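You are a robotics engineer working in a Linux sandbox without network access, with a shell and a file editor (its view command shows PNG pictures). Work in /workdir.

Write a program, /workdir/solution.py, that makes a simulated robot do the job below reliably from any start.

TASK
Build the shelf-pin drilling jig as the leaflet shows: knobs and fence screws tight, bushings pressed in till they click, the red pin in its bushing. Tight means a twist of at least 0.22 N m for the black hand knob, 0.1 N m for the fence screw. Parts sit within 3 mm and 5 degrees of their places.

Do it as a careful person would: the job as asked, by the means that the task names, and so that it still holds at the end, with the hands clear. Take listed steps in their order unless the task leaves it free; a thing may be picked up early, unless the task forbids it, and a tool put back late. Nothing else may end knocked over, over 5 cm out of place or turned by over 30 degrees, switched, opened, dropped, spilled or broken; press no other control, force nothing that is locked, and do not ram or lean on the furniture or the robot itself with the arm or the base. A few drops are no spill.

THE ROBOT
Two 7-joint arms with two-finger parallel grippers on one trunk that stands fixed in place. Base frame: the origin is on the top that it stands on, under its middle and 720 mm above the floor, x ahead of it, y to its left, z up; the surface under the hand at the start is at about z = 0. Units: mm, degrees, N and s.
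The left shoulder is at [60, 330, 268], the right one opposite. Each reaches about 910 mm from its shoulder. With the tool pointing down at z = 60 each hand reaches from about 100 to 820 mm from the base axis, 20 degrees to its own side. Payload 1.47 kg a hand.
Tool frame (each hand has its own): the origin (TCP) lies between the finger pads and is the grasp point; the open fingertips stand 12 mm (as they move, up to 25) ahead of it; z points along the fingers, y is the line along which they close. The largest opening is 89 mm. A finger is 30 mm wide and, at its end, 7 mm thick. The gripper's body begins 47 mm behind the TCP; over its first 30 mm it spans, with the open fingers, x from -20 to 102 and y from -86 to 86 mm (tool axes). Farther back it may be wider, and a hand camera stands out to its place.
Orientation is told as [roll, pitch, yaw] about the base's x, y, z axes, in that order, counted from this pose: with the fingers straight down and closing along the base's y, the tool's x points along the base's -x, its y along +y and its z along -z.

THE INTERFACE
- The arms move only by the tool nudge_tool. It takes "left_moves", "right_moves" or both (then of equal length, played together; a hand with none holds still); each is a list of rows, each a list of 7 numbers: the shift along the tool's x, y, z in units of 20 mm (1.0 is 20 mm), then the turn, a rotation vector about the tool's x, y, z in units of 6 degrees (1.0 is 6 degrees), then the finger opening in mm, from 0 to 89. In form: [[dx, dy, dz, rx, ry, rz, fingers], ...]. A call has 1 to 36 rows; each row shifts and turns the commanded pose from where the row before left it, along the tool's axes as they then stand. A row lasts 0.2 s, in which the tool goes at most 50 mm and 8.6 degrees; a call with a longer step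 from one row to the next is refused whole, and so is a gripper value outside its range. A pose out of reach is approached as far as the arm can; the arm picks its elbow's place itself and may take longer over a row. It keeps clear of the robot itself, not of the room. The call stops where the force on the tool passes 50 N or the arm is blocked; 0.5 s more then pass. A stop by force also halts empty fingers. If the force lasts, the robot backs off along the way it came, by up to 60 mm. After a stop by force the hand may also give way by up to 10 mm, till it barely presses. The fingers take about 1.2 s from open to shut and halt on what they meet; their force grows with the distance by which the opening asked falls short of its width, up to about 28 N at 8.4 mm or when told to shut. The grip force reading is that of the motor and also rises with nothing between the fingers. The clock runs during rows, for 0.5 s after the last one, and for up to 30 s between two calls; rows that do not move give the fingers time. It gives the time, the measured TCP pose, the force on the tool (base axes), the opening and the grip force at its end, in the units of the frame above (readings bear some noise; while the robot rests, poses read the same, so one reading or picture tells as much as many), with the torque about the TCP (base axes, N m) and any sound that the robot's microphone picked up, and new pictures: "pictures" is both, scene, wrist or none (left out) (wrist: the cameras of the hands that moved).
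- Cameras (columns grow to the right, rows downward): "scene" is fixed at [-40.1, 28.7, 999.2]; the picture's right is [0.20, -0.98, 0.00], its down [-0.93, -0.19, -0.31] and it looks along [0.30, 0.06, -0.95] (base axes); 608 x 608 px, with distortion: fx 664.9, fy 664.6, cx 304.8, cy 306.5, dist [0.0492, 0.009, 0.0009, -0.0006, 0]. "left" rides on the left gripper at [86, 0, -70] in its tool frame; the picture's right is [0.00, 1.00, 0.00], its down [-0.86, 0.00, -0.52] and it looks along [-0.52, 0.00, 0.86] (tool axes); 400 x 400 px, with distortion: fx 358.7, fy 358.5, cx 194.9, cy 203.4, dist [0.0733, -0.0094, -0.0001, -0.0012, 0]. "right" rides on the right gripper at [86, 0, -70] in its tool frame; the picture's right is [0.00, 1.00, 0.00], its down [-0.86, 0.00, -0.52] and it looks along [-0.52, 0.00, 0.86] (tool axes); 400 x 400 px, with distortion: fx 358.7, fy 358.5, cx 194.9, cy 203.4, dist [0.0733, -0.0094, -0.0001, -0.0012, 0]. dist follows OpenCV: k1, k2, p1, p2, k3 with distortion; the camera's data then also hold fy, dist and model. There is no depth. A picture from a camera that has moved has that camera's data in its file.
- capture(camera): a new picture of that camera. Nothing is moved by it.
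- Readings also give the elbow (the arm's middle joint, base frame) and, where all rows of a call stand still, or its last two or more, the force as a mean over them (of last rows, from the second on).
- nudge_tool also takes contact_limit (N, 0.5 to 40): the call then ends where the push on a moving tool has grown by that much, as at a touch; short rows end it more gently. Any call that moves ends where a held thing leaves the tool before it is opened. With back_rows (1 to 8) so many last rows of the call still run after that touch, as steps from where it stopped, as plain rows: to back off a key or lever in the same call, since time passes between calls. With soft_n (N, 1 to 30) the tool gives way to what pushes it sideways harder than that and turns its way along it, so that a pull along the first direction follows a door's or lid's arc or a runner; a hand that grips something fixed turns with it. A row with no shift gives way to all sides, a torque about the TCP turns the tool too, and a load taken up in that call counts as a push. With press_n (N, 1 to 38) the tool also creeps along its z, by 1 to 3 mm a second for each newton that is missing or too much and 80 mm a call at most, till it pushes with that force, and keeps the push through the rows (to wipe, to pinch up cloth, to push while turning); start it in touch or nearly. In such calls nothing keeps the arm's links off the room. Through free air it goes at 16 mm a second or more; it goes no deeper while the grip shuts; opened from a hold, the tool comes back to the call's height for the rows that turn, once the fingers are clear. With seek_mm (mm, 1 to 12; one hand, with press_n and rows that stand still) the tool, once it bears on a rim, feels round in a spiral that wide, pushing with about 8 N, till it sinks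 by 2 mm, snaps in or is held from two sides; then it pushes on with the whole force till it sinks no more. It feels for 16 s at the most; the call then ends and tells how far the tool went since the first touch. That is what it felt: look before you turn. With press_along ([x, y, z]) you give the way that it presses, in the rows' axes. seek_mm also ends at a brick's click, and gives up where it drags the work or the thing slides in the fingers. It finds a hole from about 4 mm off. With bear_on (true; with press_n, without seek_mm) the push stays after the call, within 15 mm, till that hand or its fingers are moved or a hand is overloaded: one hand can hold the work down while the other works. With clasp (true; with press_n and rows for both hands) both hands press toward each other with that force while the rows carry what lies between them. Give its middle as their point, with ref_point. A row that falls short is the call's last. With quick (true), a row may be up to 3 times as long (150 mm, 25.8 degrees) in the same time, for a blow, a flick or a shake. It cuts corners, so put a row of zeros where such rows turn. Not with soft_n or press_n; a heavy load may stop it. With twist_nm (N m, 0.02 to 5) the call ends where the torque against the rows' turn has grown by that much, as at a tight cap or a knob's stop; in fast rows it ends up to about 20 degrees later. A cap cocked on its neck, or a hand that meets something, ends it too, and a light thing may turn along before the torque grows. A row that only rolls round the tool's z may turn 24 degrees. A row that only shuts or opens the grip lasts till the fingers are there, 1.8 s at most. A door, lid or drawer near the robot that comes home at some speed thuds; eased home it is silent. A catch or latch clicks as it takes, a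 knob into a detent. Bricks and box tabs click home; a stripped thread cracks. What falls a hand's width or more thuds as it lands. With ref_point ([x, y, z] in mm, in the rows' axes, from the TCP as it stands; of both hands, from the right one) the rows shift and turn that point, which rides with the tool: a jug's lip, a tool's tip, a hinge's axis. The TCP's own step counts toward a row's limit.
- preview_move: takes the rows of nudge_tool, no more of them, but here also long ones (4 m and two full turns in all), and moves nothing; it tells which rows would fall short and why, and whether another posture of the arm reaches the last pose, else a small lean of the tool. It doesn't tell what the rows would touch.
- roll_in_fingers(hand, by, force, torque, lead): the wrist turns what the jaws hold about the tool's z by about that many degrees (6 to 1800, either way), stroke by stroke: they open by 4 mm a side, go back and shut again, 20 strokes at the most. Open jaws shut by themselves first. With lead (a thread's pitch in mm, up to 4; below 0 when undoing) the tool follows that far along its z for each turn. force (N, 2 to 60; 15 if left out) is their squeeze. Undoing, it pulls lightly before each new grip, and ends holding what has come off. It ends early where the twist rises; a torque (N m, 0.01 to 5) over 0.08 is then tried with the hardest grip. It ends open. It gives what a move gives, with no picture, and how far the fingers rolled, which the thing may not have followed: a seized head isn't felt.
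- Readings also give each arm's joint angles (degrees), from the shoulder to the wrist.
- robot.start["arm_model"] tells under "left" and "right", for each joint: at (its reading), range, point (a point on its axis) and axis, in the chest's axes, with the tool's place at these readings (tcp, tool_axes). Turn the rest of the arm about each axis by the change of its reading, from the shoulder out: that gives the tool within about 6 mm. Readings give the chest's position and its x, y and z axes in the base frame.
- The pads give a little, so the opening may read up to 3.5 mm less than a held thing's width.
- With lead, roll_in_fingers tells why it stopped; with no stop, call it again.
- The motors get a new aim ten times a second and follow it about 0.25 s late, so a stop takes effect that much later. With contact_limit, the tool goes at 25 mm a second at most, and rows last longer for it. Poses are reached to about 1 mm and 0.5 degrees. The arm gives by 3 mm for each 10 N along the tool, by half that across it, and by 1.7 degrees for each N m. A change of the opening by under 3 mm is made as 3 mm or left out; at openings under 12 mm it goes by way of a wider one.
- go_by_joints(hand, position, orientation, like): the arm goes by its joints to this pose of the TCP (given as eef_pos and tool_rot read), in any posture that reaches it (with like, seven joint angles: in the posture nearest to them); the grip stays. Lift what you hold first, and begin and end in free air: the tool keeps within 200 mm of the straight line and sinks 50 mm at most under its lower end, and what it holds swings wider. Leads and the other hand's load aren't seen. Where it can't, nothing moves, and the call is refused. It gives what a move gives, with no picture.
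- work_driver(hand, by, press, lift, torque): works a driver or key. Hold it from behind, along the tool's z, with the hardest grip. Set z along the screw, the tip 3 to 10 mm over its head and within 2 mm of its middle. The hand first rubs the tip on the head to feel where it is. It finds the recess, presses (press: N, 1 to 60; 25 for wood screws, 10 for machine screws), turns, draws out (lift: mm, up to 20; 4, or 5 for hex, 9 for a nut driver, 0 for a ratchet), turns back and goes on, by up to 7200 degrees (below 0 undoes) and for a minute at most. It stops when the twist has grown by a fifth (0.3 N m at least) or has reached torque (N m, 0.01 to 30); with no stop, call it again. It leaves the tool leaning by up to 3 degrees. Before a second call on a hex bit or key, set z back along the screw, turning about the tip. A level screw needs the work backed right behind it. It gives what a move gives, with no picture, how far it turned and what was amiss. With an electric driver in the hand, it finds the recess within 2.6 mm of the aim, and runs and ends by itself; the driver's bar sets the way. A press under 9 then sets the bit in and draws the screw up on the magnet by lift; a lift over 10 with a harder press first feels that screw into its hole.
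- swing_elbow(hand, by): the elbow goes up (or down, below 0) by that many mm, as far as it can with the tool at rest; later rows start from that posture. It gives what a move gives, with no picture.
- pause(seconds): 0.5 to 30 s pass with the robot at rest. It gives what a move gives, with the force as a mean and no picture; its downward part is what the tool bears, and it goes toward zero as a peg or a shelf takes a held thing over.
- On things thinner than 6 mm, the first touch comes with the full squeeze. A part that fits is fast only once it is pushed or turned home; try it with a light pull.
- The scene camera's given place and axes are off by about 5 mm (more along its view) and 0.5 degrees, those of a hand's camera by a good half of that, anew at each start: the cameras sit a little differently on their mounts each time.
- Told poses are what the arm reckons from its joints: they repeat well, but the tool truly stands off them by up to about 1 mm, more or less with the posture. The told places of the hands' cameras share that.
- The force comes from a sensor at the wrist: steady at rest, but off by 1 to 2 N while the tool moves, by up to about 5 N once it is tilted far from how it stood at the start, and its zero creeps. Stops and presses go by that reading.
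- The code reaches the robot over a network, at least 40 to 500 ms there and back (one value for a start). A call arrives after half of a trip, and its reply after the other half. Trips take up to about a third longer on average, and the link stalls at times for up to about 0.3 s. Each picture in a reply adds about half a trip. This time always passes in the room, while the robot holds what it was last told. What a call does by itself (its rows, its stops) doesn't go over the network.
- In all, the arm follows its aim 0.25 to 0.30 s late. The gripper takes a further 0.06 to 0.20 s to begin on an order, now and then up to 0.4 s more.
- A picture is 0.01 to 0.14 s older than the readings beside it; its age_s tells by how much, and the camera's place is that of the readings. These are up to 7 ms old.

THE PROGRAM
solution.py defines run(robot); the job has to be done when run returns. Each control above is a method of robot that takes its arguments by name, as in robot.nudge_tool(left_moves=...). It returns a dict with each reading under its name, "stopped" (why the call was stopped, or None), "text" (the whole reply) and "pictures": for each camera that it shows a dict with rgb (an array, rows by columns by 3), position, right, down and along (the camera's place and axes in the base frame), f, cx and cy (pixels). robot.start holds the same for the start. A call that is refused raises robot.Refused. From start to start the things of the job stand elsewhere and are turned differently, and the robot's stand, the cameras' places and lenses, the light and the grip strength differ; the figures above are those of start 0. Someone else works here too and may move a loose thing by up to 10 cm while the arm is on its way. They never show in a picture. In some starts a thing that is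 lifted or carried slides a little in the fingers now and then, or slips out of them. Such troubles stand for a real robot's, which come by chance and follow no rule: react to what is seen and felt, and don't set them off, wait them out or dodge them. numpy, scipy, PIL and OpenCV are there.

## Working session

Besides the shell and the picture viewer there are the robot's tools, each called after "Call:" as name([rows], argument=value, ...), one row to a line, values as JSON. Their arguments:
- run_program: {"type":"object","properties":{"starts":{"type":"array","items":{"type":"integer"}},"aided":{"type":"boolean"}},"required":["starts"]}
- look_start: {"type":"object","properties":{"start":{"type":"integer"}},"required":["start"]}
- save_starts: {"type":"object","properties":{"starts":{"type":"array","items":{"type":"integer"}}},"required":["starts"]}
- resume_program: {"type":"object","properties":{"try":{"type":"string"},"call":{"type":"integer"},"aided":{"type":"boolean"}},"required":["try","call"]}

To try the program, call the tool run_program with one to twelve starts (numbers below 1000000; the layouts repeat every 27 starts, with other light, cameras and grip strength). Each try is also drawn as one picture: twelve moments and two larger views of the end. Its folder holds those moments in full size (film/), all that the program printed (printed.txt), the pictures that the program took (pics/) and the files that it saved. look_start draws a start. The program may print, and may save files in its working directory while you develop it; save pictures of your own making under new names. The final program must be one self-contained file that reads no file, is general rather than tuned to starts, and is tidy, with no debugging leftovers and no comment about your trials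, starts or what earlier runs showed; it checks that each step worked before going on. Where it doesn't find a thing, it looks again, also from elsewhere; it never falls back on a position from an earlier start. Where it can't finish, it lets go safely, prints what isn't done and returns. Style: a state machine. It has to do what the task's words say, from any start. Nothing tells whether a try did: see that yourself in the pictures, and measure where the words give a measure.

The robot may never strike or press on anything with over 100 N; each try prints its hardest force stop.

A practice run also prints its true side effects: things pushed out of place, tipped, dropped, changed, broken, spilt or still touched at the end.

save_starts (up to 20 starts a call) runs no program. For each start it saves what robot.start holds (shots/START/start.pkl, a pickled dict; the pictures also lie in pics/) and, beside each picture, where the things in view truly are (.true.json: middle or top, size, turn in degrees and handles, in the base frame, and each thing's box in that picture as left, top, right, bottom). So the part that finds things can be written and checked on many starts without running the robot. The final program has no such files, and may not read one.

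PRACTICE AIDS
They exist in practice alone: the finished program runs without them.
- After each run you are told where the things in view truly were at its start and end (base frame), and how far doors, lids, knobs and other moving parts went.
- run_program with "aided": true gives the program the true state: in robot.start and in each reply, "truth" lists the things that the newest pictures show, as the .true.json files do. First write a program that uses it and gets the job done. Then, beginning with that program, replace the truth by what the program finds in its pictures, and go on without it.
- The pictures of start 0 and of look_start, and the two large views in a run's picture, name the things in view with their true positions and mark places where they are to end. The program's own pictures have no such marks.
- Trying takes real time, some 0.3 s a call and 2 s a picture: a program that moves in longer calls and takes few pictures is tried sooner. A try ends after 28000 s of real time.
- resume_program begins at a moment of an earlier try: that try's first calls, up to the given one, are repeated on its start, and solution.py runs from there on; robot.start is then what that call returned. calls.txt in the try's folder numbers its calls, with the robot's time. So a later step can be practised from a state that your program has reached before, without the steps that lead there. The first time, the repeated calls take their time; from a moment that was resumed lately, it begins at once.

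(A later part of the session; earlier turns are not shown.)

```bash
cd /workdir && sed -n 1,450p src/f_build.py
```

```text
# ---------------------------------------------------------------- the job

# Where a part belongs on the jig. rim: the height of its top as its foot meets the stud or the hole.
# mark: the outline of what receives it, with that outline's height.
Seat = namedtuple("Seat", "kind x y rim top mark")
SPACER_SEATS = [Seat(SPACER, BAR_X, y, STUD_TOP + 20, SPACER_TOP, None) for y in STUD_YS]
BAR_SEAT = Seat(BAR, BAR_X, 0, STUD_TOP + 18, BAR_TOP, None)
WASHER_SEATS = [Seat(WASHER, BAR_X, y, STUD_TOP + 2, WASHER_TOP, None) for y in STUD_YS]
KNOB_SEATS = [Seat(KNOB, BAR_X, y, STUD_TOP + 22.5, KNOB_TOP, None) for y in STUD_YS]
BUSHING_SEATS = [Seat(BUSHING, BAR_X, y, BAR_TOP + 25, BUSHING_TOP, (holes(6.2, [0]), BAR_TOP)) for y in BUSHING_YS]
PIN_SEAT = Seat(PIN, BAR_X, BUSHING_YS[-1], BUSHING_TOP + 47, PIN_TOP, (BUSHING.outlines, BUSHING_TOP))
FENCE_SEAT = Seat(FENCE, FENCE_X, 0, BASE_TOP + 20, FENCE_TOP, None)
SCREW_SEATS = [Seat(SCREW, FENCE_X, y, FENCE_TOP + 34, LOOSE_SCREW_TOP, (holes(3.3, [0]), FENCE_TOP)) for y in SCREW_YS]

# The places, round the one aimed at, at which a part is tried on its seat.
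PECKS = [np.zeros(2)] + [spot((0, 0, angle + 30 * ring), 1.2 * ring, 0) for ring in (1, 1.75) for angle in range(0, 360, 60)]
LOOKOUTS = [(330, 180), (380, 60), (280, 290), (450, 180)]
COLUMNS = post(SHOULDERS["left"], 400, 75, 400) + post(SHOULDERS["right"], 400, 75, 400) + post((0, 0), 400, 55, 400)
HANDOVER = np.array([290, 0, 330])
HALF_TURNS = np.arange(-720, 361, 180)
ATTEMPTS = 7


def plan_pushes(start, goal, tray, posts):
    """First pushes, best first, that lead a flat washer between the posts (x, y, radius) to the goal.

    Gives the end of each push, and how far to the side of the washer the shut fingers go behind it.
    """
    nodes = np.array([start, goal, *(spot(tray, x, y) for x in range(-36, 13, 6) for y in range(-63, 64, 7))])
    margins = (PARTS_TRAY.size[:2] - abs((nodes - tray[:2]) @ turn(tray[2])[:2, :2])).min(1)
    ways = nodes - nodes[:, None]
    lengths = np.linalg.norm(ways, axis=2, keepdims=True) + 1e-9
    ahead, aside = (np.einsum("ijk,ipk->ijp", axis / lengths, posts[:, :2] - nodes[:, None])
                    for axis in (ways, ways[..., ::-1] * (-1, 1)))
    washer = np.where(ahead > 0, np.hypot(np.maximum(ahead - lengths, 0), aside) - WASHER.size[0], np.inf)
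    beyond = np.maximum(0, np.maximum(-35 - ahead, ahead - lengths + 8))
    sides = (0, 4, -4, 8, -8)
    rooms = np.array([(np.minimum(washer, np.hypot(beyond, np.maximum(0, abs(aside - side) - 15))) - posts[:, 2])
                      .min(2).clip(1e-3, 6) - abs(side) / 1e5 for side in sides])
    lengths = lengths[..., 0]
    costs = np.where((lengths > 1) & (margins > 3 + lengths / 14), 1 + lengths / 200 + 3 / rooms.max(0), np.inf)
    rest = np.where(np.arange(len(nodes)) == 1, 0, np.inf)
    for _ in range(5):
        rest = np.minimum(rest, (costs + rest).min(1))
    totals = costs[0] + rest
    return [(nodes[k], sides[rooms[:, 0, k].argmax()]) for k in np.argsort(totals)[:30] if totals[k] < 30]


class Builder:
    """What is known about the bench, and the steps of the job."""

    def __init__(self, robot):
        self.robot, self.left, self.right = robot, Hand(robot, "left"), Hand(robot, "right")
        self.jig, self.bench, self.seated, self.things, self.leaflet = None, None, [], [], []
        self.doubted, self.surveys, self.troubles = [], 0, []
        self.wanted, self.unchecked, self.stand = None, None, None

    # ------------------------------------------------------------ knowing where things are

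    def pose_of(self, seat):
        return np.array([*spot(self.jig, seat.x, seat.y), self.jig[2], seat.top])

    @property
    def trays(self):
        return [thing for thing in self.things if thing.kind in (BUSHING_TRAY, PARTS_TRAY)]

    @property
    def tray(self):
        for thing in self.things:
            if thing.kind is PARTS_TRAY:
                return thing
        raise Trouble("the parts tray is not in sight")

    @property
    def pegs(self):
        return [spot(thing.pose, *peg) for thing in self.things if thing.kind is PARTS_TRAY for peg in PEGS]

    def floor_at(self, place):
        """The height of the table, the base or the tray under this place."""
        low = np.array([[*place[:2], 1]])
        return max([0] + [thing.pose[3] for thing in (Thing(BASE, self.jig), *self.trays) if clearance(low, thing.blocks) < 0])

    def jig_blocks(self, jig):
        """The studs and the seated parts of a jig with this pose."""
        parts = [Thing(seat.kind, (*spot(jig, seat.x, seat.y), jig[2], seat.top)) for seat in self.seated]
        studs = [post(spot(jig, BAR_X, y), STUD_TOP, 4, STUD_TOP - BASE_TOP) for y in STUD_YS]
        return [block for blocks in studs + [part.blocks for part in parts] for block in blocks]

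    def obstacles(self, but=(), margin=0):
        """The blocks of all that is known; but for the base and the trays, they are swollen by the margin."""
        if self.jig is None:
            return COLUMNS
        things = [thing for thing in self.things if thing not in but]
        floors = Thing(BASE, self.jig).blocks + [thing.blocks[0] for thing in things if thing in self.trays]
        blocks = [part for thing in things if thing not in self.trays for part in thing.blocks]
        blocks += [box((*thing.pose[:3], STAND_TOP), STAND_SIZE) for thing in things if thing.kind is DRIVER]
        blocks += [part for peg in self.pegs for part in post(peg, PEG_TOP, PEG_RADIUS, PEG_TOP)]
        return floors + swollen(blocks + COLUMNS + self.leaflet + self.jig_blocks(self.jig), margin)

    def fit_jig(self, view, jig, reach, blocks=()):
        """The pose of the jig, measured by its base and the parts on it, and the share of their edges that shows."""
        parts = [outline._replace(points=outline.points + (seat.x, seat.y, seat.top - BASE_TOP))
                 for seat in self.seated if seat.kind in (BAR, BUSHING, FENCE) for outline in seat.kind.outlines]
        blocks = [*self.jig_blocks(jig), *blocks]
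        whole, share = fit([view], BASE_CLOSE_UP + parts, jig, reach, blocks, (1, 1, 1, 0))
        base, own_share = fit([view], BASE_CLOSE_UP, whole, 2, blocks, (1, 1, 1, 0))
        return base if own_share > 0.7 and apart(base, whole) < 2 else whole, share

    def spot_jig(self, view, centre, half):
        """The pose of the jig, if this view shows it anywhere round this place."""
        if BAR_SEAT not in self.seated:
            return next((base.pose for base in find(BASE, [view], centre, half) if base.score > 0.4), None)
        guesses = find_board(BASE.size, "not table", [view], centre, half, BASE_TOP)[:3]
        fits = [self.fit_jig(view, (*spot(guess, x, y), *guess[2:]), 6)
                for guess, _ in guesses for x in (-6, 6) for y in range(-30, 31, 10)]
        return next((pose for pose, share in sorted(fits, key=lambda pair: -pair[1]) if share > 0.55), None)

    def look_from(self, hand, place, height, yaw=ALONG):
        self.travel(hand, (*place[:2], height), yaw)
        view = hand.look()
        view.blocks += self.leaflet
        return view

    def find_jig(self):
        """Finds the base, looking from one place after another."""
        self.use(self.left, WIDE)
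        for lookout in LOOKOUTS:
            view = self.look_from(self.left, lookout, HIGH)
            jig = self.spot_jig(view, lookout, (170, 260))
            if jig is not None:
                self.jig, self.bench = jig, jig if self.bench is None else self.bench
                self.things = self.things or find(BAR, [view], spot(jig, 130, 0), 130, least=0.3)[:1]
                return
        raise Trouble("the base is not in sight")

    def calibrate(self, hand):
        """Learns how the camera sits from views all round the base, and the fingertips' height by touch."""
        self.use(hand, WIDE)
        middle = spot(self.jig, 30, 0)
        low, high = hand.yaw_range(middle)
        yaws = [yaw for yaw in range(90, -451, -90) if low - 5 < yaw < high + 5]
        views = [self.look_from(hand, middle, 130, yaw) for yaw in yaws]
        views += [self.look_from(hand, middle - 50 * turn(yaw)[:2, 0], 250, yaw) for yaw in yaws[::-1] if yaw % 180 == 0]
        bars = [(BAR.outlines, thing.pose) for thing in self.things if thing.kind is BAR]
        correction, _ = fit_mount(views, [(BASE_CLOSE_UP, self.jig), *bars])
        for view in views:
            view.remount(correction)
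        pose, share = fit(views, BASE_CLOSE_UP, self.jig, 10, free=(1, 1, 1, 0))
        if share < 0.7:
            raise Trouble("the views of the base do not agree")
        self.jig = pose
        hand.calibrate(views, correction)
        hand.opening = 24
        self.travel(hand, (*spot(self.jig, -23, 0), BASE_TOP + 33), ALONG)
        hand.slide(BASE_TOP + 18, 0.7, 2.5)
        excess = hand.tcp[2] - fingertips(hand.width) - BASE_TOP
        if abs(excess) > 2.5:
            raise Trouble("the base is not felt")
        hand.shift_readings((0, 0, excess))
        hand.slide(LOW, 30)

    def survey(self):
        """Looks over the bench and notes all that is not yet on the jig; each time from other places."""
        shift = spot((0, 0, 130 * self.surveys), 35 * (self.surveys > 0), 0)
        sights = []
        for hand, places, nearer in ((self.left, [(30, 340), (80, 420), (130, 340), (130, 130), (60, 130)], [(-70, 110)]),
                                     (self.right, [(110, -190), (10, -220)], [(60, -440), (-70, -150)])):
            self.use(hand, WIDE)
            sights.append([self.look_from(hand, spot(self.bench, *place) + shift, HIGH)
                           for place in places + nearer * (self.surveys > 0)])
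        self.surveys += 1
        left, middle, right, everywhere = sights[0][:3], sights[0][3:5], sights[1][:2], sum(sights, [])
        self.leaflet = self.leaflet or find_leaflet(left + middle, spot(self.bench, 250, 0), (100, 160))
        for view in everywhere:
            view.blocks += COLUMNS + self.leaflet + self.jig_blocks(self.jig)
        self.things, missed = self.trays, []
        for kind, count, views, centre, half in (
                (BUSHING_TRAY, 1, left, (30, 280), 80), (PARTS_TRAY, 1, right, (30, -280), 80),
                (BAR, 1, middle, (60, 0), (210, 160)), (FENCE, 1, middle, (60, 0), (210, 160)),
                (SPACER, 2, left + middle, (90, 170), (240, 320)), (KNOB, 2, left + middle, (90, 170), (240, 320)),
                (BUSHING, 6, left + middle, (50, 170), (200, 320)), (PIN, 1, right, (30, -250), 170),
                (WASHER, 2, right, (30, -250), 170), (SCREW, 2, right, (30, -250), 170),
                (DRIVER, 1, right, (110, -260), 150)):
            count -= sum(known.kind is kind for known in (*self.things, *self.seated, self.unchecked) if known)
            if count > 0:
                found = self.sift(find(kind, views, spot(self.bench, *centre), half, self.pegs, 0.4))[:count]
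                self.things += found
                if sum(not self.is_doubted(thing) for thing in found) < count or kind is self.wanted:
                    missed.append((kind, found, count))
        for kind, found, count in missed:
            self.search_bench(kind, everywhere, found, count)

    def search_bench(self, kind, views, found, count):
        """Makes up the count of a kind, of which these are found in their usual places, from all over the bench."""
        region = spot(self.bench, 30, -65), (240, 470)
        self.things = [thing for thing in self.things if thing not in found]
        found = self.sift(found + find(kind, views, *region, self.pegs, 0.4))[:count]
        sure = [thing for thing in found if thing.share > 0.7 and not self.is_doubted(thing)]
        if kind.body and len(sure) < count:
            masks = self.obstacles(margin=4) + swollen([part for thing in sure for part in thing.blocks], 3)
            strays = self.sift(find_fallen(kind, views, *region, self.floor_at, masks))
            found = self.sift(found + strays if kind is WASHER else strays[:count - len(sure)] + sure + strays + found)
        self.things += found[:count]

    def sift(self, things):
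        """The things without doubles and without those that would reach into something; the doubted ones last."""
        solids = [box(other.pose, other.kind.size) for other in (Thing(BASE, self.jig), *self.things) if not other.is_round]
        solids += self.jig_blocks(self.jig) + COLUMNS + swollen(self.leaflet, 20)
        pegs = [block for peg in self.pegs for block in post(peg, 40, PEG_RADIUS, 40)]
        kept = []
        for thing in sorted(things, key=self.is_doubted):
            room = clearance(thing.point(1)[None], solids + pegs * (thing.kind.size != WASHER.size))
            if room >= (0 if thing.is_round else 5) and all(apart(thing.middle, other.middle) > 16 for other in kept):
                kept.append(thing)
        return kept

    def is_doubted(self, thing):
        return any(apart(thing.middle, other.middle) < 6 and (thing.tilt > 0) == (other.tilt > 0) for other in self.doubted)

    def sight_jig(self, hand, seat, height=LOW):
        """Goes over the seat and measures the jig from there; gives the view."""
        self.use(hand)
        for _ in range(3):
            pose = self.pose_of(seat)
            view = self.look_from(hand, pose, height, pose[2] + ALONG)
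            jig, share = self.fit_jig(view, self.jig, 5, self.load_in(hand, view).blocks if hand.load else [])
            if share < 0.6:
                jig = self.spot_jig(self.look_from(hand, spot(self.jig, 0, 60), HIGH), self.jig[:2], 130)
            self.jig = self.jig if jig is None else jig
            if share >= 0.6 and apart(self.pose_of(seat), pose) < 4:
                return view
        raise Trouble("the jig is not where it was")

    @staticmethod
    def load_in(hand, view):
        """The held thing, where it is thought to be in this view."""
        x, y, top = view.tcp + view.tool @ hand.load.offset
        return Thing(hand.load.kind, (x, y, bearing((0, 0), -view.tool[:2, 0]) + hand.load.skew, top))

    def is_seen_on(self, hand, seat, proud):
        """Looks, from two heights if need be, whether the part is on its seat or stands this proud of it."""
        for height in (LOW, LOW + 40):
            view = self.sight_jig(hand, seat, height)
            expected = Thing(seat.kind, self.pose_of(seat) + (0, 0, 0, proud))
            seen = expected.measured([view], 2, self.jig_blocks(self.jig))
            if seen.share > 0.4 and apart(seen.pose, expected.pose) < 2:
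                return True
        return False

    # ------------------------------------------------------------ moving about

    def use(self, hand, opening=None):
        """Gets the other hand out of this one's way."""
        self.park(self.right if hand is self.left else self.left)
        if opening and not hand.load:
            hand.opening = opening

    def park(self, hand):
        if np.linalg.norm(hand.aim - PARKS[hand.side]) > 10:
            self.travel(hand, PARKS[hand.side], ALONG)
            if abs(hand.joints[2]) > 30:
                hand.take_posture(PARKED_JOINTS[hand.side])

    def travel(self, hand, place, yaw):
        """Goes up, across and down, by the first route that keeps clear of all tall things."""
        if apart(hand.aim, place) < 8 and abs(hand.yaw - yaw) < 6:
            hand.move((place, yaw))
            return
        tall = [part for part in self.obstacles() if part.origin[2] + part.high[2] > PIN_TOP + 5]
        routes = []
        for level in (LOW, HIGH):
            first, last = max(level, hand.aim[2]), max(level, place[2])
            routes.append([((*hand.aim[:2], max(first, last)), hand.yaw), ((*place[:2], max(first, last)), yaw)])
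            if self.jig is not None:
                pivot = spot(self.jig, 30, 0)
                turns = np.clip((hand.yaw, yaw), *hand.yaw_range(pivot))
                routes.append([((*hand.aim[:2], first), hand.yaw), ((*pivot, first), turns[0]),
                               ((*pivot, last), turns[1]), ((*place[:2], last), yaw)])
        routes = [route for route in routes if all(hand.reaches(at) for at, _ in route)] or routes

        def room(route):
            steps = hand.line(route, 30, 15)[len(hand.line(route[:1], 30, 15)) - 1:]
            return min(15, *(clearance(hand.shape(*step)[::3], tall) for step in steps))

        route = routes[0] if room(routes[0]) >= 15 else max(routes, key=lambda route: round(room(route) / 3))
        hand.move(*route, (place, yaw))

    # ------------------------------------------------------------ taking things

    def next_thing(self, kind):
        """The thing of this kind to take next. Washers on pegs come first, then the one nearest the tray's corner."""
        choice = [thing for thing in self.things if thing.kind.size == kind.size]
        if not choice:
            raise Trouble(f"no {kind.name} is in sight")
        if kind is WASHER:
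            corner = self.corner(self.right)
            choice.sort(key=lambda washer: (washer.pose[3] != PEG_TOP, apart(washer.pose, corner)))
        return choice[0]

    def hand_for(self, kind):
        """The hand that holds a thing, else the nearer one, unless its arm cannot fold so far."""
        for hand in (self.left, self.right):
            if hand.load:
                return hand
        reaches = {hand: apart(self.next_thing(kind).pose, SHOULDERS[hand.side]) for hand in (self.left, self.right)}
        swaps = sum(isinstance(trouble, OutOfReach) for trouble in self.troubles) + (min(reaches.values()) < 188)
        return sorted(reaches, key=reaches.get)[int(swaps % 2)]

    def roomiest_yaw(self, hand, places, yaws, opening, but):
        """The yaw at which the hand has most room with its TCP at these places, and that room."""
        low, high = hand.yaw_range(places[0])
        tips = places[0][2] - fingertips(opening)
        blocks = [part for part in self.obstacles(but)
                  if part.origin[2] + part.high[2] > tips and clearance(np.array(places), [part]) < 200]
        rooms = {yaw: min(9, *(clearance(hand.shape(place, turn(yaw) @ DOWN, opening), blocks) for place in places))
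                 for yaw in [yaw for yaw in yaws if low < yaw < high] or yaws}
        yaw = max(rooms, key=lambda yaw: rooms[yaw] - abs(yaw - ALONG) / 150)
        return yaw, rooms[yaw]

    def grip_pose(self, hand, thing):
        """The place of the TCP and the yaw at which the thing is to be gripped."""
        x, y, heading, top = thing.pose
        place = np.array([x, y, top - thing.kind.bite + fingertips(2 * thing.kind.size[0])])
        if not thing.is_round:
            return place, heading + ALONG
        yaws = heading + HALF_TURNS if thing.kind is LEANING_WASHER or thing.tilt else range(-450, 91, 10)
        return place, self.roomiest_yaw(hand, [place], yaws, hand.opening, [thing])[0]

    def revise(self, thing, found):
        """Replaces what was known of a thing by what a close look has found."""
        self.things.remove(thing)
        if not found:
            self.doubted.append(thing)
            raise Trouble(f"the {thing.kind.name} is not where it was")
        self.things.insert(0, found[0])
        return found[0]

    def look_closely(self, hand, place, poses):
        """Views over a place from a list of (height, yaw)."""
        views = []
        for height, yaw in poses:
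            views.append(self.look_from(hand, place, height, yaw))
            if len(views) == 1 and apart(place, SHOULDERS[hand.side]) < 215:
                hand.swing_out()
        return views

    def examine(self, hand, kind):
        """Brings the hand over a thing of this kind and measures it from there."""
        thing = self.next_thing(kind)
        if thing.is_round and (thing.tilt or self.troubles and kind is not WASHER):
            thing = self.examine_fallen(hand, thing)
        if thing.tilt:
            return thing
        _, yaw = self.grip_pose(hand, thing)
        for _ in range(3):
            top = thing.pose[3]
            views = self.look_closely(hand, thing.pose, [(max(LOW, top + 110), yaw), (top + 75, yaw)])
            if kind is WASHER:
                tray = self.tray.measured(views, 3)
                self.tray.pose = tray.pose if tray.share > 0.6 else self.tray.pose
            if kind is DRIVER or thing.is_round:
                found = find(kind, views, thing.pose[:2], 15, self.pegs, 0.42, [thing], [top] * (top not in kind.tops))
            else:
                found = [seen for seen in [thing.measured(views, 6)] if seen.share > 0.55]
            before, thing = thing, self.revise(thing, found)
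            earlier, (_, yaw) = yaw, self.grip_pose(hand, thing)
            if apart(thing.pose, before.pose) < 10 and abs(yaw - earlier) < 25:
                break
        if kind is FENCE and fit(views, FENCE.outlines[1:], thing.pose, 2)[1] < 0.15:
            thing = self.revise(thing, [fallen(FENCE, *thing.middle, thing.pose[2], 90)])
        return thing

    def fetch(self, hand, kind):
        """Finds a thing of this kind and takes it."""
        self.use(hand, 2 * kind.size[0] + (26 if kind is DRIVER else 11))
        if abs(hand.joints[2]) > 80:
            self.park(hand)
        if kind is WASHER:
            return self.fetch_washer(hand)
        thing = self.examine(hand, kind)
        if thing.tilt:
            return self.take_fallen(hand, thing)
        return self.take(hand, thing, *self.grip_pose(hand, thing))

    def get(self, seat):
        """Gives a hand that holds this seat's part upright."""
        self.wanted = seat.kind
        for _ in range(8):
            hand = self.hand_for(seat.kind)
            if not hand.load:
                if not seat.kind.body:
                    self.use(hand, 60)
                    self.sight_jig(hand, seat)
                self.fetch(hand, seat.kind)
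            elif hand.load.tilt > 70:
                self.hand_over(hand)
            elif hand.load.tilt or hand.load.failures > 1:
                self.set_down(hand)
            else:
                return hand
        raise Trouble(f"the {seat.kind.name} does not come upright")

    def take(self, hand, thing, place, yaw):
        """Grips a thing from above and lifts it clear."""
        kind = thing.kind
        if self.roomiest_yaw(hand, [place], [yaw], hand.opening, [thing, *self.trays])[1] < 2:
            hand.opening = 2 * kind.size[0] + 6
        self.pinch(hand, thing, place, yaw)
        if abs(hand.width - 2 * kind.size[0]) > 2.5:
            self.doubted.append(thing)
            raise Trouble(f"the fingers missed the {kind.name}")
        self.lift(hand, thing, 0)

    @staticmethod
    def pinch(hand, thing, place, yaw):
        slack = 9 if thing.tilt else 2.5
        hand.settle((*place[:2], thing.blocks[0].origin[2] + 10 + fingertips(hand.opening)), yaw)
        if hand.slide(place[2], 2, 3) and hand.slide(place[2], 1, 3) and hand.tcp[2] > place[2] + slack:
            raise Trouble(f"the fingers do not get round the {thing.kind.name}")
        hand.grip(0)

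    def lift(self, hand, thing, tilt):
        """Lifts the gripped thing, giving way sideways where it sticks."""
        kind, height = thing.kind, hand.aim[2]
        self.things.remove(thing)
        offset = hand.tool.T @ (thing.middle + (0, 0, kind.size[2] / 2) - hand.tcp) * (1, 0, 1)
        hand.load = Load(kind, float(hand.width), offset, thing.pose[2] - hand.yaw, hand.tcp, hand.yaw, tilt)
        for _ in range(6):
            if not hand.slide(height + (90 if kind is DRIVER else 25), 4, 12):
                return
            push = hand.reading("contact_force") * (1, 1, 0)
            hand.glide(hand.aim + push / max(np.linalg.norm(push), 1), 1)
        self.let_go(hand)
        raise Trouble(f"the {kind.name} does not come free")

    @staticmethod
    def let_go(hand, height=LOW):
        load, hand.load = hand.load, None
        hand.grip(min(WIDE, load.width + (26 if load.kind is DRIVER else 9)))
        hand.stand_up()
        hand.slide(hand.aim[2] + 20, 8)
        hand.slide(max(height, hand.aim[2]), 30)

    def put_back(self, hand):
        """Puts the load down where it came from."""
        load = hand.load
        self.travel(hand, load.origin + (0, 0, 90), load.yaw)
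        hand.slide(load.origin[2] - 5, 2, 4)
```

```bash
cd /workdir && sed -n 451,910p src/f_build.py
```

```text
        self.let_go(hand)

    # ------------------------------------------------------------ things that have fallen over

    def examine_fallen(self, hand, thing):
        """Measures a round part that may have fallen, from all sides on which the hand has room."""
        kind, place, (low, high) = thing.kind, thing.middle + (0, 0, 115), hand.yaw_range(thing.middle)
        yaws = [yaw for yaw in np.linspace(high - 5, low + 55, 4)
                if self.roomiest_yaw(hand, [place], [yaw], hand.opening, [thing])[1] > 8]
        views = self.look_closely(hand, place, [(place[2], yaw) for yaw in yaws] or [(HIGH, ALONG)])
        tops, masks = {*kind.tops, self.floor_at(place) + kind.size[2]}, self.obstacles([thing], 1.5)
        found = find(kind, views, place[:2], 15, self.pegs, 0.5, tops=tops)
        if not found:
            found = [fit_fallen(kind, views, seen.middle, self.floor_at(seen.middle), 0.5, masks)
                     for seen in find_fallen(kind, views, place[:2], 30, self.floor_at, masks)[:1]]
        return self.revise(thing, found)

    def take_fallen(self, hand, thing):
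        """Grips a fallen part so that it can be turned upright; where there is no room for that, grips it anyhow."""
        body, heading = thing.kind.body, thing.pose[2]
        if not body:
            point, width, yaws = thing.middle + 60 * thing.axes[:, 1] + (0, 0, 4), 20, [heading + ALONG]
        elif thing.tilt > 135:
            point, width, yaws = thing.point(body.free + 6), 2 * body.cylinders[-1][0], range(-450, 91, 10)
        elif thing.tilt > 70:
            point, width, yaws = thing.point(body.free + 15), 2 * body.cylinders[-1][0], [hand.allowed_yaw(thing.middle, heading)]
        else:
            point, width, yaws = thing.point(6), 2 * thing.kind.size[0], [hand.allowed_yaw(thing.middle, heading + 180)]
        grips = [self.rate_grip(hand, thing, point, yaws, width + spare) for spare in (11, 6)]
        is_neat = max(grips)[0] > 1
        if not is_neat and body:
            for angle in range(0, 360, 30):
                yaw = hand.allowed_yaw(thing.middle, heading + angle)
                grips += [self.rate_grip(hand, thing, thing.middle + aside * turn(yaw)[:, 0], [yaw],
                                         self.girth(thing, yaw) + 6, 0.5 * (angle % 90 > 0)) for aside in range(-12, 13, 3)]
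        _, hand.opening, yaw, place = max(grips)
        self.pinch(hand, thing, np.array(place), yaw)
        if hand.width < 3.5:
            self.doubted.append(thing)
            raise Trouble(f"the fingers missed the {thing.kind.name}")
        self.lift(hand, thing, thing.tilt if is_neat and abs(hand.width - width) < 3 else AWRY)

    @staticmethod
    def girth(thing, yaw):
        """How wide the fingers must open for a fallen round part at this yaw."""
        return 2 * abs((np.vstack(thing.solids()) - thing.middle) @ turn(yaw)[:, 1]).max()

    def rate_grip(self, hand, thing, point, yaws, opening, handicap=0):
        """The merit, the opening, the best yaw and the place of a grip that reaches a little below this point."""
        floor, tips = self.floor_at(thing.middle), fingertips(opening)
        place = np.array([*point[:2], max(point[2] - 6, floor + 3.5) + tips])
        yaw, room = self.roomiest_yaw(hand, [place], yaws, opening, [thing])
        merit = min(room, 3.4) - apart(point, thing.middle) / 200 - handicap
        return merit, opening, yaw, (*place[:2], max(point[2] - 6, floor - 0.5) + tips)

    def present(self, hand, middle, yaw, axes):
        """Brings the middle of the load to a place, with the tool swung from this yaw to these axes."""
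        place = middle - axes @ (hand.load.offset + (0, 0, hand.load.kind.size[2] / 2))
        self.use(hand)
        self.travel(hand, place + (0, 0, 30), yaw)
        hand.swing(hand.aim, axes)
        hand.swing(place, axes)

    def set_down(self, hand):
        """Puts a part down in front of the base, swung towards upright if its tilt is known, to be taken anew."""
        load, sign = hand.load, 1 if hand is self.left else -1
        if not load.kind.body:
            self.put_back(hand)
            return self.survey()
        place = np.array([np.clip(self.jig[0] - 105, 110, 140), 95 * sign, 45])
        lean = min(load.tilt, 40) * (load.tilt > AWRY)
        yaw = 90 * sign - 180 if lean else hand.allowed_yaw(place, ALONG - load.skew)
        self.present(hand, place, yaw, turn(yaw) @ DOWN @ turn(lean, "y"))
        hand.slide(hand.aim[2] - 47, 1.5, 2.5)
        self.let_go(hand)
        self.things.insert(0, fallen(load.kind, *place[:2], load.kind.size[2] / 2, 0, AWRY))

    def hand_over(self, giver):
        """One hand holds a fallen part out sideways, and the other takes it by its top."""
        taker, sign, yaw = (self.right, -1, 0) if giver is self.left else (self.left, 1, -360)
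        load, kind, lean = giver.load, giver.load.kind, min(giver.load.tilt, 90)
        width, height = 2 * kind.size[0], kind.size[2]
        ahead = fingertips(width) - (min(kind.bite, kind.body.free - 2) if kind.body else kind.bite)
        held = -180 - 90 * sign if kind.body else -180
        self.present(giver, HANDOVER, held, turn(sign * lean, "x") @ turn(held) @ DOWN)
        axes = turn(sign * (lean - load.tilt), "x") @ DOWN
        top = giver.tcp + giver.tool @ (load.offset + (0, 0, height / 2)) - axes[:, 2] * height / 2
        taker.opening = width + 11
        self.travel(taker, top - (ahead + 60) * axes[:, 2], yaw)
        taker.swing(taker.aim, axes)
        taker.swing(top - (ahead + 18) * axes[:, 2], axes)
        taker.glide(top - ahead * axes[:, 2], 1.5, 4)
        taker.grip(0)
        if abs(taker.width - width) > 2.5:
            taker.grip(width + 11)
            taker.swing(taker.aim - 60 * axes[:, 2], axes)
            giver.load = load._replace(tilt=AWRY)
            raise Trouble(f"the {kind.name} does not go from hand to hand")
        offset = np.array([0, 0, (top - taker.tcp) @ axes[:, 2]])
        origin = load.origin + turn(load.yaw) @ DOWN @ load.offset
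        taker.load = Load(kind, width, offset, load.skew, np.array([*origin[:2], height + offset[2]]), load.yaw)
        self.let_go(giver)
        self.park(giver)
        taker.stand_up()
        if not kind.body:
            self.put_back(taker)
            self.things.insert(0, Thing(kind, (*origin[:2], load.yaw + load.skew, height)))

    # ------------------------------------------------------------ washers that are off their pegs

    def fetch_washer(self, hand):
        """A flat washer is too thin to pinch: it is pushed out over a corner of the tray and taken there."""
        for _ in range(12):
            hand.opening = 34
            washer = self.examine(hand, WASHER)
            if washer.pose[3] == PEG_TOP:
                return self.take(hand, washer, *self.grip_pose(hand, washer))
            corner = self.corner(hand)
            inward, aside = turn(corner[2])[:2, :2].T @ (washer.pose[:2] - corner[:2])
            if washer.kind is LEANING_WASHER or washer.tilt:
                self.take(hand, washer, *self.grip_pose(hand, washer))
                self.lay_flat(hand, spot(corner, 18, 0))
            elif inward < 7.5 and abs(aside) < 4:
                return self.take(hand, washer, *self.corner_grip(hand, corner)[:2])
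            else:
                self.push(hand, washer, spot(corner, 6, 0))
        raise Trouble("the washer does not get to the tray's corner")

    def corner(self, hand):
        """The roomier of the tray's corners by the pegs, with the heading that points into the tray."""
        pose, (width, length, _) = self.tray.pose, PARTS_TRAY.size
        corners = [(*spot(pose, -width, -sign * length), pose[2] + 45 * sign) for sign in (1, -1)]
        return max(corners, key=lambda corner: self.corner_grip(hand, corner)[2])

    def corner_grip(self, hand, corner):
        place = np.array([*spot(corner, -4.2, 0), PARTS_TRAY.size[2] - 3.3 + fingertips(24)])
        washers = [thing for thing in self.things if thing.kind.size == WASHER.size]
        return place, *self.roomiest_yaw(hand, [place], corner[2] + HALF_TURNS, 34, [self.tray, *washers])

    def lay_flat(self, hand, place):
        """Puts down on the tray a washer that is held aslant."""
        top = PARTS_TRAY.size[2] + WASHER.size[2]
        self.travel(hand, (*place, top + 40), ALONG)
        hand.slide(top + 2 - hand.load.offset[2], 1, 1.5)
        self.let_go(hand, 0)
        self.things.insert(0, Thing(WASHER, (*place, 0, top)))

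    def push(self, hand, washer, goal):
        """Pushes a flat washer one straight stretch towards the goal, with the side of the shut fingers."""
        others = [(*thing.pose[:2], thing.kind.size[0]) for thing in self.things if thing.is_round and thing is not washer]
        posts = np.array([(*peg, PEG_RADIUS) for peg in self.pegs] + others)
        height = PARTS_TRAY.size[2] + fingertips(0)
        if washer.pose[3] != PARTS_TRAY.size[2] + WASHER.size[2]:
            raise Trouble("the washer lies where it cannot be picked up")
        for end, side in plan_pushes(washer.pose[:2], goal, self.tray.pose, posts):
            heading = bearing(washer.pose, end)
            first, last = (np.array([*spot((*place[:2], heading), -behind, side), height])
                           for place, behind in ((washer.pose, 23), (end, 19)))
            yaw, room = self.roomiest_yaw(hand, [first, last], heading + ALONG + HALF_TURNS, 0, [washer])
            if room > 1:
                break
        else:
            raise Trouble("there is no room to push the washer")
        hand.opening = 0
        hand.move((first + (0, 0, 50), yaw))
        hand.settle(first + (0, 0, 15), yaw)
        hand.slide(height - 2, 1, 2)
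        if hand.tcp[2] > height + 1.5:
            raise Trouble("the fingers do not get behind the washer")
        for rise in (-0.4, 1, 1, 1):
            hand.slide(hand.aim[2] + rise, 1)
            if not hand.glide(hand.aim + (*(last - hand.tcp)[:2], 0), 2, 8):
                break
        washer.pose[:2] = spot((*hand.tcp[:2], heading), 19, -side)
        hand.glide(np.array([*spot((*hand.aim[:2], heading), -2, 0), height + 6]), 3)
        hand.slide(height + 50, 20)

    # ------------------------------------------------------------ putting things in place

    @staticmethod
    def sight_load(hand, view, expected):
        """Notes how the load has shifted; one view cannot tell along from down, so down is taken till its height is felt."""
        load, is_felt = hand.load, hand.load.failures > 0
        free = (1, is_felt, not expected.is_round, not is_felt)
        pose, share = max((fit([view], load.kind.outlines, expected.pose - (0, 0, 0, slide * free[3]), 3, free=free)
                           for slide in (0, 4, 8)), key=itemgetter(1))
        if share > 0.65:
            x, y, z = view.tool.T @ (pose - expected.pose)[[0, 1, 3]]
            hand.load = load._replace(offset=load.offset + (x * (abs(x) > 1.8), y, z * (z > 1.8)),
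                                      skew=load.skew + pose[2] - expected.pose[2])

    def carry_to(self, hand, seat):
        """Brings the held part over its seat; gives the pose at which it is to go down."""
        view = self.sight_jig(hand, seat)
        expected = self.load_in(hand, view)
        self.sight_load(hand, view, expected)
        pose = self.pose_of(seat)
        if seat.mark:
            outlines, height = seat.mark
            mark, share = fit([view], outlines, (*pose[:3], height), 2, expected.blocks)
            if share > 0.5 and apart(mark, pose) < 1.5:
                pose[:2] = mark[:2]
        return pose

    @staticmethod
    def insert(hand, pose, rim):
        """Feels the held thing past the rim, trying round about, and lowers it till it rests."""
        load = hand.load
        yaw = hand.yaw if Thing(load.kind, pose).is_round else pose[2] - load.skew
        offset = turn(yaw) @ DOWN @ load.offset
        is_plug = load.kind in (BUSHING, PIN, FENCE, SCREW)
        height = rim + 10
        for peck in PECKS[:2] if is_plug else PECKS:
            hand.settle(np.array([*(pose[:2] + peck), height]) - offset, yaw)
            rests = hand.slide(max(rim - 6, pose[3] - 4) - offset[2], 0.8, 2.5)
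            if rests and is_plug and hand.tcp[2] + offset[2] > pose[3] + 1:
                hand.seek()
            if not rests or pose[3] + 1.8 < hand.tcp[2] + offset[2] < rim - 2.2:
                rests = hand.slide(pose[3] - 5 - offset[2], 3, 5)
            top = hand.tcp[2] + offset[2]
            if not rests:
                raise Trouble(f"the seat of the {load.kind.name} is not felt")
            if top < max(rim - 5, pose[3] + 1.8):
                return top
            height = max(top, rim) + 3
            hand.slide(height - offset[2], 3)
        hand.load = load._replace(offset=load.offset + (0, 0, np.clip(top - rim, -4, 8)), failures=load.failures + 1)
        raise Trouble(f"the {load.kind.name} does not go in")

    def set_on(self, seat):
        """Sets a part on its seat, unless that is done and only the check is due; gives the hand that is there."""
        if seat is self.unchecked:
            return self.left
        hand = self.get(seat)
        pose = self.carry_to(hand, seat)
        self.insert(hand, pose + (0, 0, 0, 7.5 * (seat.kind is KNOB)), seat.rim)
        if seat.kind is KNOB:
            hand.slide(hand.aim[2] - 2.3, 1)
            hand.roll(240, 15, twist_nm=0.2)
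        self.unchecked = seat
        self.let_go(hand, 0 if seat.kind in (BUSHING, SCREW) else LOW)
        return hand

    def confirm(self, seat, is_there):
        self.unchecked = None
        if not is_there:
            raise Trouble(f"the {seat.kind.name} is not on its seat")
        self.seated.append(seat)

    def fit_part(self, seat):
        """Sets a part on its seat and sees that it is there. A knob is only started on its thread."""
        self.confirm(seat, self.is_seen_on(self.set_on(seat), seat, 6.5 * (seat.kind is KNOB)))

    def set_screw(self, seat):
        """Drops a screw into its hole and feels that it stands there."""
        self.confirm(seat, abs(self.press(self.set_on(seat), seat, 0)[0] - seat.top) < 2.5)

    def press(self, hand, seat, force):
        """Touches a part with the shut fingers, and presses on it; gives its height and whether it clicked."""
        self.use(hand)
        hand.opening = 0
        place = self.pose_of(seat)
        self.travel(hand, (*place[:2], seat.top + 14 + fingertips(0)), place[2] + ALONG)
        hand.grip(0)
        if hand.slide(seat.top - 5 + fingertips(0), 1, 3) and force:
            hand.slide(hand.aim[2] - 18, 1, force)
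        felt = hand.tcp[2] - fingertips(0), hand.heard_click
        hand.slide(LOW, 30)
        return felt

    def fit_bushing(self, seat):
        """Drops a bushing into its hole and presses it home till it clicks."""
        height, clicked = self.press(self.set_on(seat), seat, 36)
        if height > seat.top + 0.6 and not clicked:
            raise Trouble("the bushing did not click")
        self.confirm(seat, height > seat.top - 3)

    def tighten_knob(self, seat):
        """Runs a knob down and tightens it, while the other hand holds the jig by the guide bar."""
        hand, helper = (self.left, self.right) if seat.y > 0 else (self.right, self.left)
        self.use(helper, 54)
        hold = BAR_SEAT._replace(y=-np.sign(seat.y) * 80)
        self.sight_jig(helper, hold)
        x, y, heading, _ = self.pose_of(hold)
        yaw = heading + (ALONG if helper is self.left else ALONG - 180)
        self.travel(helper, (x, y, BAR_TOP + 35), yaw)
        helper.settle(np.array([x, y, BAR_TOP + 32]), yaw)
        if helper.slide(BAR_TOP - 14 + fingertips(36), 3, 5):
            raise Trouble("the fingers do not get round the guide bar")
        helper.grip(0)
        hand.opening = 45
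        place = self.pose_of(seat)
        first = hand.yaw_range(place)[1] - 15
        view = self.look_from(hand, place, LOW, first)
        knob = Thing(KNOB, place + (0, 0, 0, 7))
        jig, share = self.fit_jig(view, self.jig, 4, knob.blocks)
        if share > 0.5:
            place = spot(jig, seat.x, seat.y)
        hand.settle(np.array([*place[:2], KNOB_TOP + 40]), first)
        if hand.slide(KNOB_TOP + 15, 3, 5):
            raise Trouble("the fingers do not get round the knob")
        twist = self.screw_down(hand)
        hand.slide(LOW, 20)
        helper.grip(54)
        helper.slide(LOW, 20)
        self.park(helper)
        if twist < 0.27:
            raise Trouble("the knob is not tight")
        if abs(self.press(hand, seat, 0)[0] - KNOB_TOP) > 1.5:
            raise Trouble("the knob is not down")

    @staticmethod
    def screw_down(hand):
        """Turns the knob stroke by stroke till it is tight; gives the greatest twist."""
        first, height, snug, greatest = hand.yaw, hand.aim[2], False, 0
        for _ in range(18):
            slack = hand.twist
            hand.grip(0)
            if abs(hand.width - 2 * KNOB.size[0]) > 2.5:
                raise Trouble("the fingers missed the knob")
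            if snug:
                while greatest < KNOB_TWIST and first - hand.yaw < 2 * LOBE:
                    hand.roll(5, 5)
                    greatest = max(greatest, hand.twist - slack)
            else:
                hand.slide(height - 1, 1)
                hand.roll(5 * LOBE, twist_nm=0.1)
            snug = snug or bool(hand.reply["stopped"])
            hand.grip(45)
            if greatest > 0.27:
                break
            hand.slide(height, 2)
            hand.roll(-LOBE * np.floor((first + 10 - hand.yaw) / LOBE))
            first = hand.yaw
        return greatest

    # ------------------------------------------------------------ the driver

    def take_driver(self):
        if not self.right.load:
            self.fetch(self.right, DRIVER)
            self.stand = self.stand or self.right.load

    def sight_bit(self, view):
        """Takes the held driver to be where its bit is, which is in line with both ends of its panel."""
        hand = self.right
        pose = (*view.tcp[:2], *self.load_in(hand, view).pose[2:])
        (upper, one), (lower, other) = (fit([view], [end], pose, 4, free=(1, 1, 1, 0)) for end in DRIVER.outlines)
        if min(one, other) > 0.6:
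            tip = lower + (lower - upper) * (DRIVER.size[2] - PANEL_FOOT) / (PANEL_FOOT - PANEL_TOP)
            x, y, _ = view.tool.T @ ((*tip[:2], pose[3] - DRIVER.size[2]) - view.tcp)
            hand.load = hand.load._replace(offset=np.array([x, y, hand.load.offset[2]]))

    def drive_screw(self, seat):
        """Sets the bit on a screw and runs the driver till its clutch clicks."""
        hand = self.right
        self.take_driver()
        for peck in PECKS[:7]:
            self.sight_bit(self.sight_jig(hand, seat, HIGH - 20))
            pose = self.pose_of(seat)
            yaw = pose[2] + ALONG
            tip = turn(yaw) @ DOWN @ (hand.load.offset + (0, 0, DRIVER.size[2]))
            hand.settle(np.array([*(pose[:2] + 2 * peck), LOOSE_SCREW_TOP + 12]) - tip, yaw)
            hand.slide(FENCE_TOP - 3 - tip[2], 1, 3)
            hand.slide(hand.aim[2] + 7, 3)
            hand.note(self.robot.work_driver(hand=hand.side, by=3600, press=12, lift=4, torque=0.3), astray=True)
            done = hand.heard_click and hand.tcp[2] + tip[2] < SCREW_TOP - 1
            hand.slide(hand.aim[2] + 20, 4)
            if done:
                return
        raise Trouble("the screw is not tight")

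    def stow_driver(self):
        """Puts the driver's bit back into the hole in the middle of its stand."""
        hand, taken = self.right, self.stand
        self.take_driver()
        view = self.look_from(hand, taken.origin, HIGH - 20, taken.yaw)
        self.sight_bit(view)
        stand, share = fit([view], STAND_OUTLINES, (*taken.origin[:2], taken.yaw + taken.skew, STAND_TOP), 8,
                           self.load_in(hand, view).blocks, (1, 1, 1, 0))
        if share < 0.5:
            raise Trouble("the driver's stand is not where it was")
        pose = np.array([*stand[:2], taken.yaw + taken.skew, DRIVER_TOP])
        if self.insert(hand, pose, STAND_TOP + DRIVER.size[2]) > DRIVER_TOP + 25:
            raise Trouble("the driver does not go into its stand")
        self.let_go(hand, HIGH)
        self.things.append(Thing(DRIVER, pose))

    # ------------------------------------------------------------ the state machine

    def clear_hands(self):
        for hand in (self.right, self.left):
            self.park(hand)

    def free_hands(self):
        """Lifts the hands off the work; one that has a load keeps it."""
        for hand in (self.left, self.right):
            if not hand.load and hand.aim[2] < LOW - 5:
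                hand.grip(min(WIDE, hand.width + 10))
            hand.stand_up()
            if hand.aim[2] < LOW - 5:
                hand.slide(LOW, 10)

    def recover(self):
        """Frees the hands and, unless one of them has a load, looks round anew."""
        self.free_hands()
        if not (self.right.load and self.right.load.kind is DRIVER):
            self.clear_hands()
        if not (self.left.load or self.right.load):
            self.find_jig()
            if self.surveys:
                self.survey()

    def give_up(self):
        """Puts down what is held where it came from, and clears the hands."""
        self.free_hands()
        for hand in (self.left, self.right):
            if hand.load:
                self.put_back(hand)
        self.clear_hands()

    def states(self):
        """The states of the job in the leaflet's order, each with its action."""
        left, right = self.left, self.right
        states = {"clear the hands": self.clear_hands, "find the jig": self.find_jig,
                  "calibrate the left hand": partial(self.calibrate, left),
                  "calibrate the right hand": partial(self.calibrate, right), "survey the bench": self.survey}
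        for name, action, seats in (
                ("fit spacer", self.fit_part, SPACER_SEATS), ("fit guide bar", self.fit_part, [BAR_SEAT]),
                ("fit washer", self.fit_part, WASHER_SEATS), ("start knob", self.fit_part, KNOB_SEATS),
                ("tighten knob", self.tighten_knob, KNOB_SEATS[::-1]),
                ("press in bushing", self.fit_bushing, BUSHING_SEATS), ("fit pin", self.fit_part, [PIN_SEAT]),
                ("fit fence", self.fit_part, [FENCE_SEAT]), ("set screw", self.set_screw, SCREW_SEATS)):
            states.update({f"{name} {number}": partial(action, seat) for number, seat in enumerate(seats, 1)})
        states["take the driver"] = self.take_driver
        states.update({f"drive screw {n}": partial(self.drive_screw, seat) for n, seat in enumerate(SCREW_SEATS, 1)})
        return {**states, "put the driver back": self.stow_driver, "withdraw": self.clear_hands}


def run(robot):
    """Goes from state to state; a state that fails leads to "recover" and back, or to "give up"."""
    builder = Builder(robot)
    actions = builder.states()
    pending = list(actions)
    actions.update({"recover": builder.recover, "give up": builder.give_up})
    state = pending[0]
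    while state != "end":
        try:
            actions[state]()
        except (Trouble, robot.Refused) as trouble:
            print(f"{state}: {trouble}")
            builder.troubles.append(trouble)
            state = "end" if state == "give up" else "recover" if len(builder.troubles) < ATTEMPTS else "give up"
            continue
        if state == pending[0]:
            pending, builder.troubles = pending[1:], []
        state = "end" if state == "give up" or not pending else pending[0]
    print(f'Not done: "{pending[0]}" and all that follows it.' if pending else "The jig is built.")
```

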